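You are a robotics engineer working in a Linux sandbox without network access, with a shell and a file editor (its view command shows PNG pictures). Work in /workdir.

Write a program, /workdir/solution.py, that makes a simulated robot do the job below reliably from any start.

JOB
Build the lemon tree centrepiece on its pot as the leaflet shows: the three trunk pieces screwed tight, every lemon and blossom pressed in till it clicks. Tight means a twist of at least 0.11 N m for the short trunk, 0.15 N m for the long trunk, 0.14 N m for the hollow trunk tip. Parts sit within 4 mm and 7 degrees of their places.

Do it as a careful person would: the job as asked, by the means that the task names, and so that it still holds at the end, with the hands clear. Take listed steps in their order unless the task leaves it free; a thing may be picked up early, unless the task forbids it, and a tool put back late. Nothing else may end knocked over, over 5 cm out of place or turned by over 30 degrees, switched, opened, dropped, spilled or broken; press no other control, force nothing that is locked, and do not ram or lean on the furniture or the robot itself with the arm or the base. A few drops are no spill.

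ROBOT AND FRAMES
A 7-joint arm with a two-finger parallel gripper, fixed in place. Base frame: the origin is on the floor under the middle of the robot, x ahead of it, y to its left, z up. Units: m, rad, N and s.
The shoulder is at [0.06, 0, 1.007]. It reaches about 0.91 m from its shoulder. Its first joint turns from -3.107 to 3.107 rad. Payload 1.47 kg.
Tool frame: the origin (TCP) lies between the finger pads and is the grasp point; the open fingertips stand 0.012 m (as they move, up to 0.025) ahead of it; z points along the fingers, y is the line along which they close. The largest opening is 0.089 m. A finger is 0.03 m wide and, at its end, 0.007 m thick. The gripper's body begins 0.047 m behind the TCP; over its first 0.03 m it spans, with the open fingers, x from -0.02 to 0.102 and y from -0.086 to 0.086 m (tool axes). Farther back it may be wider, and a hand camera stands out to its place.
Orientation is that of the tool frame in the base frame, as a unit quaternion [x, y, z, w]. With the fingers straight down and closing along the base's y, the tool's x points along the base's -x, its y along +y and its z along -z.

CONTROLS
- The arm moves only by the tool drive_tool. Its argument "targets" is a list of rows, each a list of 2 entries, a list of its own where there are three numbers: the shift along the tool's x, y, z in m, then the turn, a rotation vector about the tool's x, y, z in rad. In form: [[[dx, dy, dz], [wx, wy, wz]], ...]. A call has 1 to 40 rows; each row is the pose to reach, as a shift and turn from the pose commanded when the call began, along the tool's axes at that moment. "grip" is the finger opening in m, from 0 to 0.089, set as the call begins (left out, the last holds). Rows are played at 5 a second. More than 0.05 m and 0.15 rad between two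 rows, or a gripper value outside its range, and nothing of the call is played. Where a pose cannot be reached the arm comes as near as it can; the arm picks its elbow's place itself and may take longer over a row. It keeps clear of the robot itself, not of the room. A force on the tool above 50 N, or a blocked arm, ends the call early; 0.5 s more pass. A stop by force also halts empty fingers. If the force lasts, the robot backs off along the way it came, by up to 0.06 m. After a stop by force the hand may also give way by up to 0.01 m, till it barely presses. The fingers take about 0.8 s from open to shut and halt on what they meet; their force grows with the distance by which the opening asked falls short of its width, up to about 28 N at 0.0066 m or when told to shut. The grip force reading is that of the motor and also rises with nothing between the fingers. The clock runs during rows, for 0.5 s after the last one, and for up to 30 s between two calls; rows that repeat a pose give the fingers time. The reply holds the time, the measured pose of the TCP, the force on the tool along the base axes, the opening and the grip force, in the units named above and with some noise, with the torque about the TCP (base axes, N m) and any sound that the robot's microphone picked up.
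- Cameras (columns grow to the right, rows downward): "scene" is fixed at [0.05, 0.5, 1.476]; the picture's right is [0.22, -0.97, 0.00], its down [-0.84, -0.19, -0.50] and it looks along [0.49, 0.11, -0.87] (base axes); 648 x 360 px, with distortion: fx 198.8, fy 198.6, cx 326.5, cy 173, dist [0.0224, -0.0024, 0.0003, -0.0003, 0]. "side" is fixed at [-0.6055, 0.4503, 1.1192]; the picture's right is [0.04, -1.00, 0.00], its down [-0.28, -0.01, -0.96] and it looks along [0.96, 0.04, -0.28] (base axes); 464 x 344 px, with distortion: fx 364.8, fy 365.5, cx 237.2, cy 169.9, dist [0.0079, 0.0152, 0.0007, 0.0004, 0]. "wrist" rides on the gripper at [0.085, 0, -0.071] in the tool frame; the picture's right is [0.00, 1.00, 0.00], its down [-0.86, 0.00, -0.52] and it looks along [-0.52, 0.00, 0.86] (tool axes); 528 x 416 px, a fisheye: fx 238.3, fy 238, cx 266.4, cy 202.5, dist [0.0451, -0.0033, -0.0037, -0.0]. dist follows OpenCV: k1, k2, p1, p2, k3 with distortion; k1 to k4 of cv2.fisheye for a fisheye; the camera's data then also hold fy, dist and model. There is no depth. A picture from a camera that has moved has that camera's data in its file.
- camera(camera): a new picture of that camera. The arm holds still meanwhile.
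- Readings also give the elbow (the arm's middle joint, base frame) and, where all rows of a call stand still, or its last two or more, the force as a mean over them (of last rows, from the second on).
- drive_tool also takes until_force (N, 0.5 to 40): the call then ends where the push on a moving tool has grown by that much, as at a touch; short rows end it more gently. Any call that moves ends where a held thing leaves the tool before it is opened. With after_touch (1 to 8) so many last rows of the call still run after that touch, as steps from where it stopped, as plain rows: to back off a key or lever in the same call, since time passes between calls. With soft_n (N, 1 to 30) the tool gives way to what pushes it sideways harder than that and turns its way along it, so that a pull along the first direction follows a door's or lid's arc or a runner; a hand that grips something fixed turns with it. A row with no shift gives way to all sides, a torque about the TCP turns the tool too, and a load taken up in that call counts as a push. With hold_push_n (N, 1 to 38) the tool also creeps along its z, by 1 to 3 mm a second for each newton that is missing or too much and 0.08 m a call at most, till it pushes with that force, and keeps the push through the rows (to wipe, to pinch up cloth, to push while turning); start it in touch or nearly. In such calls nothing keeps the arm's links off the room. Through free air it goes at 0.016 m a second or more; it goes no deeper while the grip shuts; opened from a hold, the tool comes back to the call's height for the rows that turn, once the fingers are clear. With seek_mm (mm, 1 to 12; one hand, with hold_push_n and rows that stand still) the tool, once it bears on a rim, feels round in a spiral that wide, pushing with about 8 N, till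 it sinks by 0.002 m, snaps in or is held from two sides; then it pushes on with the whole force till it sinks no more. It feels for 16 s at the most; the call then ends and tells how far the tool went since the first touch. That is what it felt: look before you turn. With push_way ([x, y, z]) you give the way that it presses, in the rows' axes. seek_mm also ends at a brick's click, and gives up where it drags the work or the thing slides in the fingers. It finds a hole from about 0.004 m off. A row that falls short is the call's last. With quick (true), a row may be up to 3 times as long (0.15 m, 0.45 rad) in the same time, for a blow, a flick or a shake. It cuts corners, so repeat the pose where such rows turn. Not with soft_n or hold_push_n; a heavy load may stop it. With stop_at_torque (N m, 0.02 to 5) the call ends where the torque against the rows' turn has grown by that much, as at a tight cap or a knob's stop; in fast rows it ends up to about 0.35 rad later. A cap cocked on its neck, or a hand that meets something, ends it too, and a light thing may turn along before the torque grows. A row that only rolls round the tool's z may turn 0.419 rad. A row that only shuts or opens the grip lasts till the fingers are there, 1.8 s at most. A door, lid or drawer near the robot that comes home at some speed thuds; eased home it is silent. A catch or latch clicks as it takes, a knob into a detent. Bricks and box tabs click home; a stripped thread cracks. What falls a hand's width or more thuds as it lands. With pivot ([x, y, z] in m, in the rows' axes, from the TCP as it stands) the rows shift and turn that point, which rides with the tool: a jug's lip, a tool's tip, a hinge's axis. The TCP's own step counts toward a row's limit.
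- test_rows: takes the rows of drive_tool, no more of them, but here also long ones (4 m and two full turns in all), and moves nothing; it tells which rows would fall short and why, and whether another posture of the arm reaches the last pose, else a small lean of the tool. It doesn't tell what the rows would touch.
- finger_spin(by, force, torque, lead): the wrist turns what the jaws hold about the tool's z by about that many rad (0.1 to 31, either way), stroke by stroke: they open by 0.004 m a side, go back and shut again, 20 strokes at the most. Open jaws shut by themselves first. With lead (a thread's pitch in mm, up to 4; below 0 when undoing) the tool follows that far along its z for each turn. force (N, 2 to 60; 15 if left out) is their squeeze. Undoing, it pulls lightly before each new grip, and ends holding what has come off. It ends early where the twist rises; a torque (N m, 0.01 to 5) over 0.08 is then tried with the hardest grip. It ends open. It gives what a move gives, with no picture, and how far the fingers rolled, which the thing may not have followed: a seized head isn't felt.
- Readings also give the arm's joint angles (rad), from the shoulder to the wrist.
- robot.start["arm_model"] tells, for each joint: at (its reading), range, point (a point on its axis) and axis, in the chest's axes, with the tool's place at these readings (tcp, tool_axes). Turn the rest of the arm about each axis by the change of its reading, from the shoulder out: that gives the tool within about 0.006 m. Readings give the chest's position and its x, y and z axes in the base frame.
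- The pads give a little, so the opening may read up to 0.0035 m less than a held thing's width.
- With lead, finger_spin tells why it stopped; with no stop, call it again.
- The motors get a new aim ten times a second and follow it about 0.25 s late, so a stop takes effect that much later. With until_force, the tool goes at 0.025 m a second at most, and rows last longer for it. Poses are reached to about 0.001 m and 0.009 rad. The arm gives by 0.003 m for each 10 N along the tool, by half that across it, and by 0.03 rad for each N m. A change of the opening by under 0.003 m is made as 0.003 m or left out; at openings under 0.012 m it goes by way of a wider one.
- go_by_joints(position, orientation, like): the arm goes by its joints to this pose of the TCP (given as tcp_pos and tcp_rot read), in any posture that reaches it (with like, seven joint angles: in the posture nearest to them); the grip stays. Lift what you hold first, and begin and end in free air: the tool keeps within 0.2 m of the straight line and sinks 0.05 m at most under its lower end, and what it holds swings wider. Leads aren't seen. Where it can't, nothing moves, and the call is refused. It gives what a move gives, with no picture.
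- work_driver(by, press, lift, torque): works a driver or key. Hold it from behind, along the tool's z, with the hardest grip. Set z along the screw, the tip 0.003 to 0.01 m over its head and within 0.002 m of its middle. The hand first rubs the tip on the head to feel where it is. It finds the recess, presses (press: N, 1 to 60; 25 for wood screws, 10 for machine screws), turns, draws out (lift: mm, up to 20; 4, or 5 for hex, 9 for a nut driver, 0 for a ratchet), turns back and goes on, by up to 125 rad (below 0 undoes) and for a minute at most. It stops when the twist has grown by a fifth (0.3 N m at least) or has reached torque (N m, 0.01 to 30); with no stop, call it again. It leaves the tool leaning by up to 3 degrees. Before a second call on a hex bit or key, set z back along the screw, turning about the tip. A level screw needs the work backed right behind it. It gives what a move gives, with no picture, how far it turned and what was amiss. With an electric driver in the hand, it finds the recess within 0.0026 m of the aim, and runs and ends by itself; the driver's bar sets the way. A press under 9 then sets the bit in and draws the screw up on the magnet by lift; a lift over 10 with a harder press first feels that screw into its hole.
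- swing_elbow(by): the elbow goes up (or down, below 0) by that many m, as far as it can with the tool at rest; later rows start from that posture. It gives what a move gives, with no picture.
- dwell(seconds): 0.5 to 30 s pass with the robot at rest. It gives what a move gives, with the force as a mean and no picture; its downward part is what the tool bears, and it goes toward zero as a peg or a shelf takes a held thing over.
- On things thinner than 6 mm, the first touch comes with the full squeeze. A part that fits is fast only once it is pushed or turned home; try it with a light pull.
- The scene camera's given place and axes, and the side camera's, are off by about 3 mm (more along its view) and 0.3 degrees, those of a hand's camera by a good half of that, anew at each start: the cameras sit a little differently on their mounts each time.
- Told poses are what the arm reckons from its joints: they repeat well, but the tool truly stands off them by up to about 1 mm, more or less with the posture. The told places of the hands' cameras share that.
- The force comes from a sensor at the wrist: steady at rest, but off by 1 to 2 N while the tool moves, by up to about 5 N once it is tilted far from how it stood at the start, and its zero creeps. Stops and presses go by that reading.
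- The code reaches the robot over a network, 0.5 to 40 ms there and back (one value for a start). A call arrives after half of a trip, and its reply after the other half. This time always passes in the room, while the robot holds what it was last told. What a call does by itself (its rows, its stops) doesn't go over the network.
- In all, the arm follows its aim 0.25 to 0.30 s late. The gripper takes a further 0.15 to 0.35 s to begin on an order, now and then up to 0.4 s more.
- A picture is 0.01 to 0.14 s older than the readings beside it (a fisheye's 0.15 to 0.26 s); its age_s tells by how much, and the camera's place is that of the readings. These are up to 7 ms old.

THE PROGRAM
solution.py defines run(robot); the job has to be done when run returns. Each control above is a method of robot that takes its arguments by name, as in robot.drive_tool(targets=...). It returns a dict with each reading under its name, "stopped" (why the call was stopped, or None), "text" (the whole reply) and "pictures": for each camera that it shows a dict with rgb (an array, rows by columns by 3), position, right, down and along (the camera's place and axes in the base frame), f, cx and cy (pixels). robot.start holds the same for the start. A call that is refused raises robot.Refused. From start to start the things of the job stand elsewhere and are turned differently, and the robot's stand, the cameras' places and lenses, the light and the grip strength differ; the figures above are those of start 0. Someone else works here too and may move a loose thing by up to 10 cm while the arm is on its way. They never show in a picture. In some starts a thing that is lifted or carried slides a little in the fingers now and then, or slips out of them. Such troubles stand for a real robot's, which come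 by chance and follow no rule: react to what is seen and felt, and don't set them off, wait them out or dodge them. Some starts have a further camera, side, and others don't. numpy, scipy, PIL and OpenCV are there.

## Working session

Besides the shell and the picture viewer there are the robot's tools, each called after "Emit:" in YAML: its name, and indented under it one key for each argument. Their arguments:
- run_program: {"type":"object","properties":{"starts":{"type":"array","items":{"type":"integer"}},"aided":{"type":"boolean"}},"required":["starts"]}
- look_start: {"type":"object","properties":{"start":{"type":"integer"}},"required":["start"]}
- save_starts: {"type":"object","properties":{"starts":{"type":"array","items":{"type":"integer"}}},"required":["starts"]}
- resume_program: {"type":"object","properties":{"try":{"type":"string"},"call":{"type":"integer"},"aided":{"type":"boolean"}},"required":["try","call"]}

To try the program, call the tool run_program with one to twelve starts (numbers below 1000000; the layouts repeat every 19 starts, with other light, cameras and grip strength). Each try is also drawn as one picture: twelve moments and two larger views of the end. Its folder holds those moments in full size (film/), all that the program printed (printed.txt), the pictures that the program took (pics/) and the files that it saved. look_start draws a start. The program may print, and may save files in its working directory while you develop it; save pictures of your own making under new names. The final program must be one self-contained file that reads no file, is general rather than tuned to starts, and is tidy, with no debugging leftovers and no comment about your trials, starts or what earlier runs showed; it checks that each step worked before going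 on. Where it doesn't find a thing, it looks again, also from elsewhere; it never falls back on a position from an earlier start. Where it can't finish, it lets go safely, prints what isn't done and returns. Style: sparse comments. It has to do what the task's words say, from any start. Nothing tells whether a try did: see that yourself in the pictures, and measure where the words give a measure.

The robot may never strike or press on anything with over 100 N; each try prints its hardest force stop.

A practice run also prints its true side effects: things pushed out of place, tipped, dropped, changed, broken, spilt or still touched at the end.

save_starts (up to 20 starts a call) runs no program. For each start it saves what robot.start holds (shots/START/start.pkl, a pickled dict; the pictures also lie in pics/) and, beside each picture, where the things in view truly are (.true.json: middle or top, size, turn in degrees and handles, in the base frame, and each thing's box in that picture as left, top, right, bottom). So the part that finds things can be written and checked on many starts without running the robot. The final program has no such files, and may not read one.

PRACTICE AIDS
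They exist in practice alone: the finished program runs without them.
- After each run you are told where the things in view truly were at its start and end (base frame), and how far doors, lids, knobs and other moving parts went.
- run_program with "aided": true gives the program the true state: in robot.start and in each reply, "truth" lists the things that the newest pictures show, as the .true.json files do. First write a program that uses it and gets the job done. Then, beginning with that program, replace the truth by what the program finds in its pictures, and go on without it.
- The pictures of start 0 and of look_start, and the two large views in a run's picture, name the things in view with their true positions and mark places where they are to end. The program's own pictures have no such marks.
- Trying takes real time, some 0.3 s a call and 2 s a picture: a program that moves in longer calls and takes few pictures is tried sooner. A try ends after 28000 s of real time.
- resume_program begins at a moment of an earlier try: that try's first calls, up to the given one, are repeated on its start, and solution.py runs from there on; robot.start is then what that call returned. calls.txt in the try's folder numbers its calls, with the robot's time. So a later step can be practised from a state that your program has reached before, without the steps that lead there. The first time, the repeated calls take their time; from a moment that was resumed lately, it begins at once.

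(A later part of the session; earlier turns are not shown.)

```bash
cd /workdir && cat src/d_chart.py src/e_hand.py src/f_room.py
```

```text
# ---------------------------------------------------------------- finding things

class Chart:
    """What several views agree on, in level slices over a patch of the table."""

    def __init__(self, views, centre, half_size, step=0.004):
        self.views, self.step, self.layers = views, step, {}
        ticks = np.arange(-half_size, half_size + step / 2, step)
        self.grid = np.stack(np.meshgrid(centre[0] + ticks, centre[1] + ticks, [0.0]), -1)[:, :, 0]

    def layer(self, colour, z):
        """The share of the views that see this colour toward each point at height z."""
        if (colour, z) not in self.layers:
            points, votes, total = self.grid[::4, ::4] + z * UP, 0, 0.1
            for view in self.views:
                coarse = np.dstack([view.project(points), 0.09 / ((points - view.eye) ** 2).sum(-1)])
                fine = cv2.warpAffine(coarse.astype(np.float32), 4 * np.eye(2, 3), self.grid.shape[:2])
                weight = view.sample("usable", fine[..., :2]) * fine[..., 2]
                votes, total = votes + weight * view.sample(colour, fine[..., :2]), total + weight
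            self.layers[colour, z] = votes / total
        return self.layers[colour, z]

    def share(self, colour, height, region, turn=0.0):
        """The mean of a slice over a region round each point; region(along, across) or an outer radius or two radii."""
        ticks = self.step * np.arange(-int(0.25 / self.step), int(0.25 / self.step) + 1)
        x, y = np.meshgrid(ticks, ticks)
        if callable(region):
            kernel = region(x * np.cos(turn) + y * np.sin(turn), y * np.cos(turn) - x * np.sin(turn))
        else:
            inner, outer = region if isinstance(region, tuple) else (0, region)
            kernel = (np.hypot(x, y) >= inner) & (np.hypot(x, y) <= outer)
        used = np.maximum(abs(x), abs(y)) <= np.maximum(abs(x), abs(y))[kernel].max()
        kernel = kernel[np.ix_(used.any(1), used.any(0))]
        return np.clip(cv2.filter2D(self.layer(colour, TABLE + height), -1, kernel / kernel.sum()), 0, 1)

    def peaks(self, score, least, gap, count=12):
        score = score.copy()
        for _ in range(count):
            index = np.unravel_index(score.argmax(), score.shape)
            if score[index] < least:
                return
            yield self.grid[index] + TABLE * UP, score[index]
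            score[apart(self.grid, self.grid[index]) < gap] = 0

    def standing(self, kind):
        """How much each point looks like the foot of an upright part of this kind."""
        share = self.share
        if kind is POT:
            return np.sqrt(share("green", 0.069, 0.055) * share("white", 0.069, (0.063, 0.07)))
        if kind in WREATHS:
            r = kind.radius
            return (share("green", 0.012, (r - 0.014, r - 0.004)) * share("brown", 0.024, 0.012)
                    * (1 - share("green", 0.012, (r + 0.012, r + 0.024))))
        if kind in LEMONS:
            return share("yellow", 0.044, 0.02) * np.sqrt(1 - share("yellow", 0.044, (0.028, 0.04)))
        if kind is BLOSSOM:
            return np.cbrt(share("white", 0.049, (0.005, 0.012)) * share("green", 0.022, 0.004)
                           * share("orange", 0.049, 0.002)) * (1 - share("white", 0.049, (0.021, 0.03))) * (
                               1 - share("green", 0.016, (0.018, 0.03)))
        r, length = kind.solids[0][1]
        body = np.sqrt(share("brown", 0.008, r - 0.002) * share("brown", length - 0.006, r - 0.002))
        return body * (1 - share("brown", length - 0.006, (r + 0.005, r + 0.014))) * (
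            1 - share("green", 0.016, (0.022, 0.034)))

    def table_top(self):
        """The corners of the table top."""
        bare = cv2.morphologyEx((self.layer("table", TABLE) > 0.6).astype(np.uint8), cv2.MORPH_OPEN, np.ones((3, 3)))
        labels, _ = ndimage.label(bare)
        sizes = np.bincount(labels.ravel())
        large = (labels > 0) & (sizes[labels] > 0.15 * sizes[1:].max(initial=0))
        if not large.any():
            raise Trouble("the table was not found")
        return cv2.boxPoints(cv2.minAreaRect(self.grid[large][:, :2].astype(np.float32)))

    def within(self, points):
        """The part of the chart under these points and between them."""
        corners = cv2.convexHull(((points[:, :2] - self.grid[0, 0, :2]) / self.step).round().astype(np.int32))
        return cv2.fillConvexPoly(np.zeros(self.grid.shape[:2], np.uint8), corners, 1) > 0

    def leaflet(self, ahead):
        """The middle of the leaflet's foot, and the way that it leans."""
        def best(turn):
            score = (self.share("white", 0.008, lambda a, b: (abs(a - 0.015) < 0.012) & (abs(b) < 0.21), turn)
                     * self.share("table", 0, lambda a, b: (abs(a + 0.015) < 0.012) & (abs(b) < 0.21), turn))
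            foot, value = next(self.peaks(score, 0, 1))
            return value, turn, foot

        _, turn, _ = max(map(best, ahead + np.arange(-1.3, 1.31, 0.1)))
        value, turn, foot = max(map(best, turn + np.arange(-0.06, 0.07, 0.02)))
        note("leaflet", foot, turn, value)  # DEV
        return foot, turn

    def trays(self, table):
        wood = self.layer("brown", TABLE + TRAY) + 0.5 * self.layer("yellow", TABLE + TRAY) > 0.45
        wood = (wood & table).astype(np.uint8)
        size = int(0.07 / self.step)
        wood = cv2.morphologyEx(wood, cv2.MORPH_OPEN, cv2.getStructuringElement(cv2.MORPH_ELLIPSE, (size, size)))
        wood = cv2.dilate(wood, np.ones((9, 9))) * (self.layer("table", TABLE + TRAY) < 0.7)
        return self.grid[::2, ::2][wood[::2, ::2] > 0] + (TABLE + TRAY) * UP

    def upright(self, kind, area):
        """Upright parts of this kind that the views suggest, with how well their outlines match."""
        score = self.standing(kind) * area
        for foot, value in self.peaks(score, 0.22, 0.035, 3 if kind in WREATHS else 12):
            part = Part(kind, foot)
            if kind in WREATHS:
                part = turned_to_match(part, self.views)
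            spread = [0.004, 0.004, 0.003 if kind in LEMONS else 0.001, 0, 0, 0.1 * bool(kind.period)]
            part = fit(part, self.views, spread, reaches=(4, 2.5, 2))
            part.match = np.sqrt(part.match * value)
            yield part

    def lying(self, kind, height, slope, turn):
        """How much each point looks like the middle of a part that lies with this bearing."""
        score, shapes = 1.0, [kind.body, kind.body.cover] if kind is BLOSSOM else kind.shapes
        for shape in (s for s in shapes if len(s.profile) > 1):
            radii, along = np.array(shape.profile).T
            z = round(height + along.mean() * np.sin(slope), 3)
            along = along - kind.middle

            def within(margin):
                return lambda a, b: ((abs(a - along.mean()) <= np.ptp(along) / 2 + margin)
                                     & (abs(b) <= np.interp(a, along, radii) + margin))

            if shape is kind.body:
                score *= self.share(shape.colour, z, within(0), turn) * (1 - self.share(
                    shape.colour, z, lambda a, b: within(0.014)(a, b) & ~within(0.005)(a, b), turn))
            else:
                score *= 0.4 + 0.6 * np.sqrt(self.share(shape.colour, z, within(0.001), turn))
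        return score

    def toppled(self, kind, area):
        """Lying parts of this kind that the views suggest, with how well their outlines match."""
        turns = np.arange(24) * np.pi / 12
        for floor, (height, slope) in product((0, TRAY), kind.rests):
            scores = np.array([self.lying(kind, floor + height, slope, turn) for turn in turns]) * area
            for middle, _ in self.peaks(scores.max(0), 0.1, 0.025, 8):
                values = scores.reshape(len(turns), -1)[:, apart(self.grid, middle).argmin()]
                for i in values.argmax() - np.array([0, 12]):
                    foot = middle - kind.middle * level(turns[i]) + (floor + height) * UP
                    part = Part(kind, foot, resting(level(turns[i]) * np.cos(slope) + np.sin(slope) * UP))
                    part = fit(part, self.views, [0.004, 0.004, 0.002, 0.1, 0.1, 0.15], reaches=(4, 2.5, 2))
                    yield Part(kind, part.base, resting(part.axis), np.sqrt(part.match * values[i]))


def turned_to_match(part, views):
    """A wreath turned so that its yellow sockets lie where the views show them."""
    angles = np.arange(0, part.kind.period, 0.02)
    spots = [s.offset for s in part.kind.shapes if s.colour == "yellow"]
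    points = np.array([part.base + spots @ (part.turn @ rot(a * UP)).T for a in angles])
    votes = sum(v.sample(cv2.blur(v.maps["yellow"] * v.usable / 255, (9, 9)), v.project(points)).sum(1) for v in views)
    votes = ndimage.gaussian_filter1d(votes, 5, mode="wrap")
    return Part(part.kind, part.base, part.turn @ rot(wrap(angles[votes.argmax()], part.kind.period) * UP))


def leafiness(part, views):
    """How much green stands round a lemon's top, away from its axis, where a stem could be."""
    tuft, stalk = (part.base + skin(rod(radius, 0.074, 0.088)) @ part.turn.T for radius in (0.017, 0.0055))
    shares = []
    for view in views:
        usable = view.limited_to(view.free_of([stalk])).sample("usable", view.project(tuft))
        if usable.mean() > 0.4:
            shares.append((usable * view.sample("green", view.project(tuft))).sum() / usable.sum())
    return np.quantile(shares or [0], 0.6)


def identify(chart, area, wanted):
    """The parts in a chart that best account for the wanted kinds."""
    def ranked(parts, least):
        kept = []
        for part in sorted(parts, key=lambda p: -p.match):
            if part.match > least and all(apart(part.middle, p.middle) > max(1.5 * part.kind.radius, 0.03) for p in kept):
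                kept.append(part)
        return kept

    def toppled(kind, taken):
        return list(chart.toppled(kind, np.all([area] + [~chart.within(p.points) for p in taken], axis=0)))

    def best(kind, count, least, sure):
        parts = ranked(chart.upright(kind, area), least) if count else []
        certain = [p for p in parts if p.match > sure]
        if len(certain) < count and kind.rests:
            parts = ranked(parts + toppled(kind, certain + found), least)
        return parts[:count]

    def best_set(choices):
        sets = [[p for p in parts if p] for parts in product(*(ranked(c, 0.35)[:4] + [None] for c in choices))]
        return max((s for s in sets if all(apart(a.middle, b.middle) > 0.02 for a, b in combinations(s, 2))),
                   key=lambda s: sum(p.match for p in s))

    found = []
    for kind in WREATHS:
        found += best(kind, wanted.count(kind), 0.35, 0.35)
    views = [view.past(found) for view in chart.views]
    for part in best(LEMON, wanted.count(LEMON) + wanted.count(LEAFY_LEMON), 0.42, 0.6):
        # Leaves may be taken for the stem of a lemon that lies.
        for way in [part] if part.upright else [part, part.end_for_end()]:
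            if leafiness(way, views) > 0.06:
                part = Part(LEAFY_LEMON, way.base, way.turn, way.match)
        found.append(part)
    found += best(BLOSSOM, wanted.count(BLOSSOM), 0.2, 0.23)
    kinds = [kind for kind in TRUNKS if kind in wanted]
    choices = [list(chart.upright(kind, area)) for kind in kinds]
    if sum(p.match > 0.57 for p in best_set(choices)) < len(kinds):
        choices = [parts + toppled(kind, found) for parts, kind in zip(choices, kinds)]
    return found + best_set(choices)


# ---------------------------------------------------------------- the hand

STILL = [[0.0] * 3] * 2


class Hand:
    """The robot's controls in base coordinates."""

    def __init__(self, robot):
        self.robot, self.reading = robot, robot.start
        lens = robot.start["pictures"]["wrist"]
        axes = np.array([lens["right"], lens["down"], lens["along"]]).T
        self.mount = np.r_[(lens["position"] - self.p) @ self.R, rotvec(self.R.T @ axes)]
        self.tint, self.clicks = TABLE_TINT, 0

    @property
    def p(self):
        return np.array(self.reading["tcp_pos"])

    @property
    def R(self):
        return Rotation.from_quat(self.reading["tcp_rot"]).as_matrix()

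    @property
    def width(self):
        return self.reading["width"]

    @property
    def force(self):
        return np.array(self.reading.get("mean force", self.reading["force"]))

    @property
    def twist(self):
        return self.reading["ft_torque"][2]

    @property
    def joints(self):
        return np.array(self.reading["joint angles"])

    def call(self, control, **arguments):
        try:
            self.reading = getattr(self.robot, control)(**arguments)
        except self.robot.Refused as refusal:
            raise Refusal(f"{control} was refused: {refusal}")
        self.clicks += any(line.startswith("heard") and "snap" in line for line in self.reading["text"].splitlines())
        return self.reading["stopped"]

    def jump(self, p, R):
        q = posture(p, R)
        if q is None:
            raise Refusal("a pose is out of reach")
        if self.call("go_by_joints", position=p.tolist(), orientation=Rotation.from_matrix(R).as_quat().tolist(),
                     like=q.tolist()):
            raise Trouble("the arm was stopped on its way")

    def shift(self, shift, turn=np.zeros(3), step=0.03, rest=0, **options):
        """Moves in a straight line; tells whether something stopped it."""
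        count = min(int(max(np.linalg.norm(shift) / step, np.linalg.norm(turn) / 0.12)) + 1, 40 - rest)
        rows = [[(shift @ self.R * i / count).tolist(), (turn @ self.R * i / count).tolist()]
                for i in range(1, count + 1)]
        return self.call("drive_tool", targets=rows + rows[-1:] * rest, **options)

    def go(self, p, R=None, **options):
        return self.shift(p - self.p, turn=np.zeros(3) if R is None else rotvec(R @ self.R.T), **options)

    def slide(self, shift, step=0.03):
        if self.shift(shift, step=step):
            raise Trouble("the hand was stopped on its way")

    def follow(self, poses, step):
        """Moves through these poses, by at most one step a row."""
        places, turns = zip((self.p, self.R), *poses)
        places, turns = np.array(places), Rotation.from_matrix(np.array(turns))
        lengths = np.maximum(np.linalg.norm(np.diff(places, axis=0), axis=1) / step,
                             (turns[1:] * turns[:-1].inv()).magnitude() / 0.13)
        arc = np.r_[0, np.cumsum(lengths + 1e-6)]
        marks = np.linspace(0, arc[-1], int(arc[-1]) + 2)[1:]
        track = list(zip(np.stack([np.interp(marks, arc, c) for c in places.T], -1), Slerp(arc, turns)(marks).as_matrix()))
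        for i in range(0, len(track), 40):
            rows = [[((p - self.p) @ self.R).tolist(), rotvec(self.R.T @ R).tolist()] for p, R in track[i:i + 40]]
            if self.call("drive_tool", targets=rows) or not self.is_at(*track[i:i + 40][-1], 0.012):
                raise Trouble("the hand was stopped on its way")

    def is_at(self, p, R, tolerance):
        return np.linalg.norm(p - self.p) < tolerance and np.linalg.norm(rotvec(R @ self.R.T)) < 8 * tolerance

    def steer(self, point, target, tolerance=0.00035):
        """Brings a point, given in the tool frame, to a target. Small steps overshoot, so they are cut short."""
        for _ in range(4):
            error = target - self.p - self.R @ point
            size = np.linalg.norm(error)
            if size < tolerance:
                return
            if self.shift(error * (1 if size > 0.002 else 0.55), step=0.012, rest=2, until_force=6):
                raise Trouble("the hand met something")

    def grip(self, width):
        self.call("drive_tool", targets=[STILL], grip=float(min(width, WIDEST)))

    def look(self):
        self.call("dwell", seconds=0.8)
        picture = self.robot.camera(camera="wrist")["pictures"]["wrist"]
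        return View(picture, self.p, self.R, self.width, self.mount, self.tint)


# ---------------------------------------------------------------- room to move

def leaflet_points(foot, turn):
    along, up = np.meshgrid(np.arange(-0.22, 0.221, 0.01), np.arange(0, 0.311, 0.01))
    edge = foot + along.reshape(-1, 1) * level(turn + np.pi / 2)
    up = up.reshape(-1, 1)
    return np.r_[edge + up * (np.sin(0.5) * level(turn) + np.cos(0.5) * UP), edge + (0.19 - 0.14 * up) * level(turn)
                 + up * np.cos(0.5) * UP]


def fence_points(corners):
    """A wall round the far sides of the table, for whatever stands beyond them."""
    middle, points = corners.mean(0), []
    for a, b in zip(corners, np.roll(corners, 1, 0)):
        outward = unit((a + b) / 2 - middle)
        if outward @ unit(SHOULDER[:2] - middle) < 0.6:
            points += [[*p, z] for p in np.linspace(a, b, 50) + 0.06 * outward for z in np.arange(TABLE, 1.0, 0.025)]
    return np.array(points)


def box_gap(coordinates, boxes):
    boxes = np.array(boxes)
    outside = np.maximum(boxes[..., :1] - coordinates, coordinates - boxes[..., 1:]).clip(0)
    return np.sqrt((outside ** 2).sum(1).min(initial=1.0))


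def clearance(cloud, p, R, width, held=None, floor=TABLE):
    """The least distance from the hand, and what it holds, to a level floor and to these points."""
    boxes = finger_boxes(width) + [PALM, CAMERA_BOX, WRIST_BOX]
    x, y, z = local = R.T @ (cloud - p).T
    x, y, z = local = local[:, (abs(x - 0.01) < 0.13) & (abs(y) < 0.125) & (abs(z + 0.07) < 0.21)]
    ends = np.array(boxes) * R[2, :, None]
    lowest = min(ends.min(2).sum(1).min(), (ends * [[1], [-1], [1]]).min(2).sum(1).min())
    gap = min(p[2] + lowest - floor, box_gap(np.array([x, abs(y), z]), boxes))
    if held is not None:
        x, y, z = held.turn.T @ (local - held.base[:, None])
        gap = min(gap, held.carried(p, R).points[:, 2].min() - floor,
                  box_gap(np.array([np.hypot(x, y), z]), [((0, held.kind.radius), (0, held.kind.height))]))
    return gap


def forearm_clearance(cloud, q):
    joints = forward(q)[2]
    spine = np.r_[np.linspace(joints[3], joints[4], 10), joints[6:]]
    return cdist(cloud[cloud[:, 2] > spine[:, 2].min() - 0.1], spine).min(initial=1.0) - 0.06


def grip_on(part, R, depth, aside=0.0):
    """The pose in the tool frame of a part that is gripped with this orientation, so far behind the fingertips."""
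    contact = [aside, 0, fingertip(part.kind.width) - depth]
    return part.seen_from(part.at(part.kind.grip_height) - R @ contact, R)


def is_askew(held):
    return abs(held.axis[1]) > 0.2


def opening(held):
    """How wide the fingers open to come down round a part."""
    x, y, _ = held.points.T
    return 2 * abs(y[abs(x) < 0.022]).max() + 0.01 if is_askew(held) else held.kind.width + PICK_GAP


def tool_pose(part, held):
    """Where the tool is when the part that it holds has this pose."""
    R = part.turn @ held.turn.T
    return part.base - R @ held.base, R


def spun(part, angle):
    return Part(part.kind, part.base, part.turn @ rot(angle * UP), part.match)


def ease(cloud, part, held, width, rises):
    """How freely the hand can come straight down on a part, or with it: 0 or less where it cannot."""
    p, R = tool_pose(part, held)
    near, gap = cloud[apart(cloud, p - 0.08 * R[:, 2]) < 0.15 + 0.15 * np.hypot(*R[:2, 2])], 1.0
    for rise in rises:
        gap = min(gap, clearance(near, p + rise * UP, R, width))
        if gap < 0.0025:
            return gap - 0.0025
    q = posture(p, R)
    if q is None or posture(p + max(rises) * UP, R) is None or forearm_clearance(cloud, q) < 0.005:
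        return -1.0
    awkward = 0.1 * abs(q[6]) / np.pi + 0.3 * ramp(abs(q[6]), 2.5, 3) + 0.5 * ramp(-abs(q[5]), -0.5, 0)
    return (min(gap / 0.01, 1) + 0.3 * min(gap / 0.03, 1)) * (1 - 0.7 * awkward)


def lowest_pass(cloud, p, R, width, held, floor, margin):
    """The least height, not under p, from which upward the hand keeps this margin."""
    near = cloud[apart(cloud, p - 0.08 * R[:, 2]) < 0.16 + 0.15 * np.hypot(*R[:2, 2])]
    z = near[:, 2].max(initial=floor) + 0.14
    while z > p[2]:
        spare = min(clearance(near, np.r_[p[:2], z], R, width, held, floor), 0.04) - margin
        if spare < 0.002:
            break
        z -= spare
    return max(z, p[2])


def within_reach(p, R, near):
    """The pose's place, drawn toward the middle of the arm's range if need be, and the joint angles there."""
    for share in np.arange(0, 0.25, 0.015):
        place = p + share * np.sign(0.45 - apart(p, SHOULDER)) * level(heading(p))
        q = posture(place, R, near)
        if q is not None:
            return place, q
    return p, None


def route(cloud, start, q0, end, width, held):
    """Poses that lead from over the start to over the end; None where there is no free way."""
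    (p0, R0), (p1, R1), q1 = start, end, posture(*end)
    if q1 is None or clearance(cloud, p1, R1, width, held) < 0.001:
        return None
    count = int(max(abs(q1 - q0)[:6].max() / 0.04, abs(q1 - q0)[6] / 0.12)) + 2
    joints = np.linspace(q0, q1, count)
    places, turns = map(np.array, zip(start, *(forward(q)[:2] for q in joints[1:])))
    # A part is carried low. The empty hand passes over the height of any part, wherever that may stand by now.
    places[1:-1, 2] = min(p0[2], p1[2]) if held else np.linspace(p0[2], p1[2], count)[1:-1]
    floor = TABLE + (0.08 if held is None and apart(p0, p1) > 0.12 else 0)
    margins = np.minimum(0.022, 0.008 + 0.004 * np.minimum(np.arange(count), np.arange(count)[::-1]))
    heights = ndimage.maximum_filter1d([lowest_pass(cloud, p, R, width, held, floor, margin)
                                        for p, R, margin in zip(places, turns, margins)], 3)
    places[:, 2] = np.minimum(np.maximum.accumulate(heights), np.maximum.accumulate(heights[::-1])[::-1])
    poses = []
    for p, R, q in zip(places, turns, joints):
        p, q = within_reach(p, R, q)
        if q is None or min(clearance(cloud, p, R, width, held), forearm_clearance(cloud, q)) < 0.004:
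            return None
        poses.append((p, R))
    for (low, R), (high, _) in ((start, poses[0]), (end, poses[-1])):
        gaps = [clearance(cloud, p, R, width, held) for p in np.linspace(low, high, 12)]
        if min(gaps) < min(0.002, gaps[0] - 0.001):
            return None
    return poses
```

```bash
cd /workdir && cat src/g_build.py src/h_plan.py
```

```text
# ---------------------------------------------------------------- the scene

KIT = [SHORT_TRUNK, LARGE_WREATH, LONG_TRUNK] + [LEMON] * 7 + [BLOSSOM] * 4 + [SMALL_WREATH, TRUNK_TIP, LEAFY_LEMON]


class Scene:
    """What stands where, and the moves and looks that find it out."""

    def __init__(self, robot):
        self.hand = Hand(robot)
        self.fixed, self.loose, self.built = np.zeros((0, 3)), [], []
        self.held = self.table = self.leaflet = self.front = None

    def cloud(self, without=None):
        return np.concatenate([self.fixed] + [p.points for p in self.loose + self.built if p is not without])

    def missing(self):
        kinds = list(KIT)
        for part in self.built[1:]:
            kinds.remove(part.kind)
        return kinds

    def reach(self, p, R):
        """Goes to a pose if there is a free way to it."""
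        hand = self.hand
        poses = route(self.cloud(), (hand.p, hand.R), hand.joints, (p, R), hand.width, self.held)
        if poses is None:
            return False
        step = 0.025 if self.held else 0.045
        if not hand.is_at(*poses[0], 0.004):
            hand.slide(poses[0][0] - hand.p, step)
        if not hand.is_at(*poses[-1], 0.012):
            hand.follow(poses[1:], step)
        try:
            hand.jump(*poses[-1])
        except Refusal:
            hand.follow(poses[-1:], step)
        if not hand.is_at(p, R, 0.003):
            hand.slide(p - hand.p, min(step, 0.03))
        return True

    def travel(self, *poses):
        if not any(self.reach(*pose) for pose in poses):
            raise Trouble("there is no free way")

    def look_from(self, poses):
        return [self.hand.look() for pose in poses if self.reach(*pose)]

    @staticmethod
    def outlook(direction, radius, z, turn, tilt=0.0):
        return np.r_[(SHOULDER + radius * level(direction))[:2], z], orientation(direction + turn, tilt)

    def find_pot(self):
        hand, views = self.hand, []
        for radius, directions in ((0.38, (-0.7, 0, 0.7)), (0.45, (1.2, 0.35, -0.35, -1.2))):
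            for direction in directions:
                hand.jump(*self.outlook(direction, radius, 1.05, 2.9))
                views.append(hand.look())
            colour = table_colour(views, TABLE_TINT, [0.16, 0.12, 0.08, 0.05, 0.03])
            hand.tint = TABLE_TINT if colour is None else colour / colour[0]
            for view in views:
                view.classify(hand.tint)
            chart = Chart(views, (0.4, 0), 0.7, 0.005)
            for foot, _ in chart.peaks(chart.standing(POT), 0.4, 0.1):
                return Part(POT, foot)
        raise Trouble("the pot was not found")

    def calibrate_on(self, pot):
        hand, views, ahead = self.hand, [], heading(pot.base)
        poses = [(pot.at(0.27), turn, 0) for turn in (2.6, 0.5, -1.6)]
        poses += [(pot.at(0.16), turn, 0) for turn in (-2.6, -0.9, 0.9, 2.6)]
        poses += [(pot.at(0.2) + 0.07 * side * level(ahead + np.pi / 2), 2.6, 0) for side in (-1, 1)]
        poses += [(pot.at(0.2) - 0.07 * level(ahead), 0, 0.3)]
        for p, turn, tilt in poses:
            hand.jump(p, orientation(ahead + turn, tilt))
            views.append(hand.look())
        hand.mount, pot = calibrate(pot, views, hand.mount)
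        note("mount", mm(hand.mount), pot.base)  # DEV
        self.built = [pot]

    def look_round(self, point):
        return self.look_from([(point, orientation(heading(point) + turn)) for turn in (2.1, 0, -2.1)])

    def survey(self):
        """Finds the tree and the parts that are still to be built in."""
        pot = self.built[0]
        ahead = heading(pot.base)
        views = self.look_from([self.outlook(ahead + a, 0.38, 1.05, 2.9) for a in (1.1, 0.55, 0, -0.55, -1.1)]
                               + [self.outlook(ahead + a, 0.58, 1.07, 0, 0.3) for a in (-0.8, -0.27, 0.27, 0.8)])
        if len(views) < 3:
            raise Trouble("the table cannot be overlooked")
        self.follow_tree(views)
        further = [self.outlook(ahead + a, 0.5, 1.06, 1.5 * np.sign(a)) for a in (0.9, 0.4, -0.4, -0.9)]
        wanted, examined = self.missing(), []
        for _ in range(5):
            chart = Chart([v.past(self.built) for v in views], pot.base, 0.72, 0.003)
            if self.table is None:
                self.table = chart.table_top()
                foot, self.front = Chart(views, pot.base, 0.7, 0.005).leaflet(ahead)
                self.leaflet = leaflet_points(foot, self.front)
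                self.fixed = np.r_[self.leaflet, fence_points(self.table), chart.trays(chart.within(self.table))]
            self.loose = identify(chart, chart.within(self.table) & ~chart.within(self.leaflet), wanted)
            note("round", len(views), len(self.loose), len(wanted), [(p.kind.name, mm(p.base), round(p.match, 2)) for p in self.loose if not p.upright])  # DEV
            count = len(views)
            if len(self.loose) < len(wanted):
                views, further = views + self.look_from(further), []
            for part in self.loose:
                if not part.upright and len(examined) < 6 and all(apart(part.middle, p) > 0.015 for p in examined):
                    examined.append(part.middle)
                    views += self.look_round(part.middle + 0.11 * UP)
            if len(views) == count:
                break
        for part in self.loose: note("found", part.kind.name, part.base, "%.2f" % part.match, "" if part.upright else part.axis)  # DEV

    def follow_tree(self, views):
        """Moves the tree to where these views show its green top, if that is clearly elsewhere."""
        base = self.built[0].base
        height, radius = (0.114, 0.086) if len(self.built) > 2 else (0.069, 0.0616)
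        chart = Chart(views, base, 0.24)
        score = chart.share("green", height, (radius - 0.014, radius - 0.002)) - chart.share(
            "green", height, (radius + 0.004, radius + 0.016))
        for foot, value in chart.peaks(score * (apart(chart.grid, base) < 0.13), 0.2, 1, 1):
            note("tree", mm(foot - base), value)  # DEV
            if apart(foot, base) > 0.012 and score[len(score) // 2, len(score) // 2] < 0.7 * value:
                self.shift_tree(foot - base)

    def shift_tree(self, shift):
        for part in self.built:
            part.base = part.base + shift * [1, 1, 0]

    def measure(self, part, views, spread):
        found = fit(part, views, spread)
        if found.match < 0.3 and part.kind.period:
            found = fit(turned_to_match(part, views), views, spread)
        note("measure", part.kind.name, mm(found.base - part.base), mm(rotvec(found.turn @ part.turn.T)), "%.2f" % found.match, found.base, versus(found, views[-1]))  # DEV
        if found.match < 0.22:
            raise Trouble(f"the {part.kind.name} is not where it was")
        return found

    def measure_tree(self, part, views):
        """Measures a part of the tree anew, and moves the rest along with it."""
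        above = [p for p in self.built if p.base[2] > part.base[2]]
        found = self.measure(part, [v.past(above) for v in views],
                             [0.002, 0.002, 0.001, 0.002, 0.002, 0.05 * bool(part.kind.period)])
        self.shift_tree(found.base - part.base)
        part.base, part.turn = found.base, found.turn

    def look_at_tree(self):
        top = self.built[0].base * [1, 1, 0] + (max(p.points[:, 2].max() for p in self.built) + 0.06) * UP
        views = self.look_round(top)
        if not views:
            raise Trouble("the tree cannot be overlooked")
        return views

    def in_front(self, view, part):
        return [p for p in self.loose + self.built if p is not part and apart(p.base, part.base) < 0.25
                and np.linalg.norm(p.at(0.03) - view.eye) < np.linalg.norm(part.at(0.03) - view.eye)]

    def check_neighbours(self, view, part):
        for other in self.loose:
            if other is not part and apart(other.base, part.base) < 0.2:
                if is_gone(other, view.past(self.in_front(view, other))):
                    raise Trouble(f"a {other.kind.name} has moved")

    def is_empty(self):
        return self.hand.width < (0.004 if is_askew(self.held) else self.held.kind.width - 0.008)

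    def check_hold(self):
        if self.is_empty():
            kind, self.held = self.held.kind, None
            raise Trouble(f"the {kind.name} is not in the hand")

    def look_in_hand(self):
        """Takes a picture and follows a slide of the held part; returns the view past that part."""
        view = self.hand.look()
        self.check_hold()
        guess, close = self.held.carried(view.tcp, view.tool), view.limited_to(view.round_fingers)
        points, _, _, weights = trace(guess, close, 5)
        # A small roll shows only where the part's foot stands out from what lies behind it.
        roll = 0.03 if weights[points[:, 2] < STEM].sum() > 6 else 0.004
        firm = fit(guess, [close], [0.0004, 0.0004, 0.0004, roll, roll / 3, roll], view.tool, reaches=(5, 3, 2, 2))
        slid = fit(guess, [close], [0.002, 0.0005, 0.004, roll, 0.04, 0.02], view.tool, reaches=(12, 7, 4, 2.5, 2))
        found = slid if slid.match > max(firm.match + 0.08, 0.35) else firm
        note("foot", weights[points[:, 2] < STEM].sum())  # DEV
        for f in (firm, slid): note("held", f is found, mm(f.seen_from(view.tcp, view.tool).base - self.held.base), mm(view.tool.T @ rotvec(f.turn @ guess.turn.T)), "%.2f" % f.match, versus(f, view))  # DEV
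        self.held = found.seen_from(view.tcp, view.tool)
        return view.past([found])


# ---------------------------------------------------------------- choosing a grip

TILTS = (0, 0.15, -0.15, 0.3, -0.3, 0.42, -0.45, 0.52, 0.62, -0.6, 0.75, -0.75, 0.9, -0.9, 1.05, -1.05, 1.2, -1.2,
         1.35, -1.35, 1.57, -1.57)
SPINS = np.arange(0, 2 * np.pi, np.pi / 12)


@dataclass(eq=False)
class Seat:
    """Where a part's foot ends, on the part that bears it. entry: how far it slides in, or on, to get there."""
    kind: Kind
    bearer: Part
    offset: np.ndarray
    entry: float
    turn: np.ndarray = field(default_factory=lambda: np.eye(3))

    @property
    def place(self):
        return Part(self.kind, self.bearer.base + self.bearer.turn @ self.offset, self.turn)


def socket_seats(kind, bearer, offsets):
    return [Seat(kind, bearer, s - SOCKET * UP, SOCKET, rot(bearing(bearer.turn @ s) * UP)) for s in offsets]


def table_seats(kind, cloud, table):
    """The freest spots on the table for standing a part down."""
    spots = np.array([SHOULDER + r * level(a) for r in np.arange(0.34, 0.67, 0.04) for a in np.arange(-2, 2, 0.06)])
    inside = np.array([cv2.pointPolygonTest(table, (float(x), float(y)), True) for x, y, _ in spots])
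    room = np.minimum(cdist(spots[:, :2], cloud[::3, :2]).min(1), inside - 0.04).clip(max=0.13)
    room -= 0.05 * abs(apart(spots, SHOULDER) - 0.5)
    seats = []
    while room.max() > kind.radius + 0.005 and len(seats) < 3:
        spot = spots[room.argmax()]
        seats.append(Seat(kind, Part(kind, np.r_[spot[:2], TABLE]), np.zeros(3), 0.0))
        room[apart(spots, spot) < 0.1] = 0
    return seats


def beds(part, spots):
    """Ways to lay a lying part down on these spots, just as it lies but turned round the vertical."""
    floor = TABLE + TRAY * (part.points[:, 2].min() > TABLE + TRAY / 2)
    for spot, angle in product(spots, (2.6, -2.6, 1.9, -1.9, 1.0, -1.0)):
        turn = rot((heading(spot.bearer.base) + angle - bearing(part.axis)) * UP)
        offset = turn @ (part.base - np.r_[part.middle[:2], floor])
        yield Seat(part.kind, spot.bearer, offset, 0.0, turn @ part.turn)


def rated_grips(cloud, part, orientations):
    """The grips on a part with these orientations that the hand has room for: (ease, pose in the hand)."""
    kind, found = part.kind, []
    depths = [kind.grip_depth] if part.upright else (0.012, 0.008, 0.005)
    # Close over a surface, there may be room only for the lower corner of tilted pads.
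    corners = [0.01] if kind in WREATHS else [0] if part.upright or kind in LEMONS else [0, 0.01]
    for R, depth, corner in product(orientations, depths, corners):
        held = grip_on(part, R, depth, -corner * np.clip(R[2, 0] / 0.3, -1, 1))
        if R[2, 2] < -0.35 and opening(held) < WIDEST:
            firmness = 1 if part.upright else (depth / 0.012) ** 1.5 * (1 - 20 * corner)
            found.append((firmness * ease(cloud, part, held, opening(held), (0, 0.03, 0.07)), held))
    return sorted((g for g in found if g[0] > 0), key=lambda g: -g[0])


def landing(cloud, held, seats):
    """The freest way to bring a held part to one of these seats: (ease, seat, spin)."""
    kind, options = held.kind, [(-1, None, 0)]
    # Spins count from the hand, so that one of them lies squarely between a socket's neighbours.
    spins = np.arange(0, 6.28, kind.period) if kind.period else SPINS + bearing(held.turn[1]) - np.pi / 2
    width = opening(held) if is_askew(held) else kind.width + RELEASE_GAP
    for seat in seats:
        place = seat.place
        # Near seats suit more grips, so they are kept for last.
        favour = 1 + 3 * (apart(place.base, SHOULDER) - apart(seat.bearer.base, SHOULDER))
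        options += [(favour * ease(cloud, spun(place, spin), held, width, (0, 0.025, 0.06)), seat, spin)
                    for spin in (spins if place.upright else [0])]
    return max(options, key=lambda option: option[0])


def lean_of(part, held):
    return between(tool_pose(part, held)[1][:, 2], -UP)


def best_grip(cloud, part, seats):
    """The square grip that leaves the hand the most room both at a part and at a seat, or None."""
    best, chosen = -np.inf, None
    for tilt in TILTS:
        if best < 1.3 - abs(tilt):
            orientations = [part.turn @ orientation(spin, tilt) for spin in (SPINS if part.upright else (0, np.pi))]
            for first, held in rated_grips(cloud, part, orientations)[:1 if part.upright and not part.kind.period else 6]:
                second = landing(cloud, held, seats)[0]
                score = min(first, second) + 0.1 * (first + second) - max(abs(tilt), lean_of(part, held))
                if second > 0 and score > best:
                    best, chosen = score, held
    if chosen: note("plan", part.kind.name, part.base, "score %.2f" % best, "tilt %.2f" % np.arcsin(-chosen.axis[0]), "entry", seats[0].entry)  # DEV
    return chosen


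def fetching_grip(cloud, part, spots, seats):
    """Any grip on a lying part, and a bed for it from which it can be brought to one of the seats; or None."""
    orientations = [orientation(bearing(part.axis) + spin, tilt) for spin in SPINS
                    for tilt in (0, 0.3, -0.3, 0.6, 0.85, 1.05)]
    grips = sorted(rated_grips(cloud, part, orientations),
                   key=lambda g: 0.5 * lean_of(part, g[1]) + 0.7 * abs(g[1].axis[1]) - g[0])
    for bed in beds(part, spots):
        held = next((held for _, held in grips[:12] if landing(cloud, held, [bed])[0] > 0.2), None)
        if held is not None and best_grip(cloud, bed.place, seats) is not None:
            return held, [bed]
    return None


def gets_shut_in(cloud, part, pot):
    """Whether the grown tree will keep the hand from a part."""
    crown = rod(0.065, 0.18, 0.27) if part.kind in LEMONS else rod(0.01, 0.18, 0.24)
    cloud = np.r_[cloud, pot.base + skin(rod(0.085, 0.1, 0.18) + crown, 0.01)]
    return not any(rated_grips(cloud, part, [orientation(spin, tilt) for spin in SPINS]) for tilt in TILTS[:11])


def first_leg(cloud, part, seats, spots, detours):
    """A grip on a part and where to bring it, on a way to the seats with the given detours; or None."""
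    goal = spots if "stand" in detours else seats
    if "lay" in detours:
        return None if part.upright else fetching_grip(cloud, part, spots, goal)
    held = best_grip(cloud, part, goal)
    return held and (held, goal)
```

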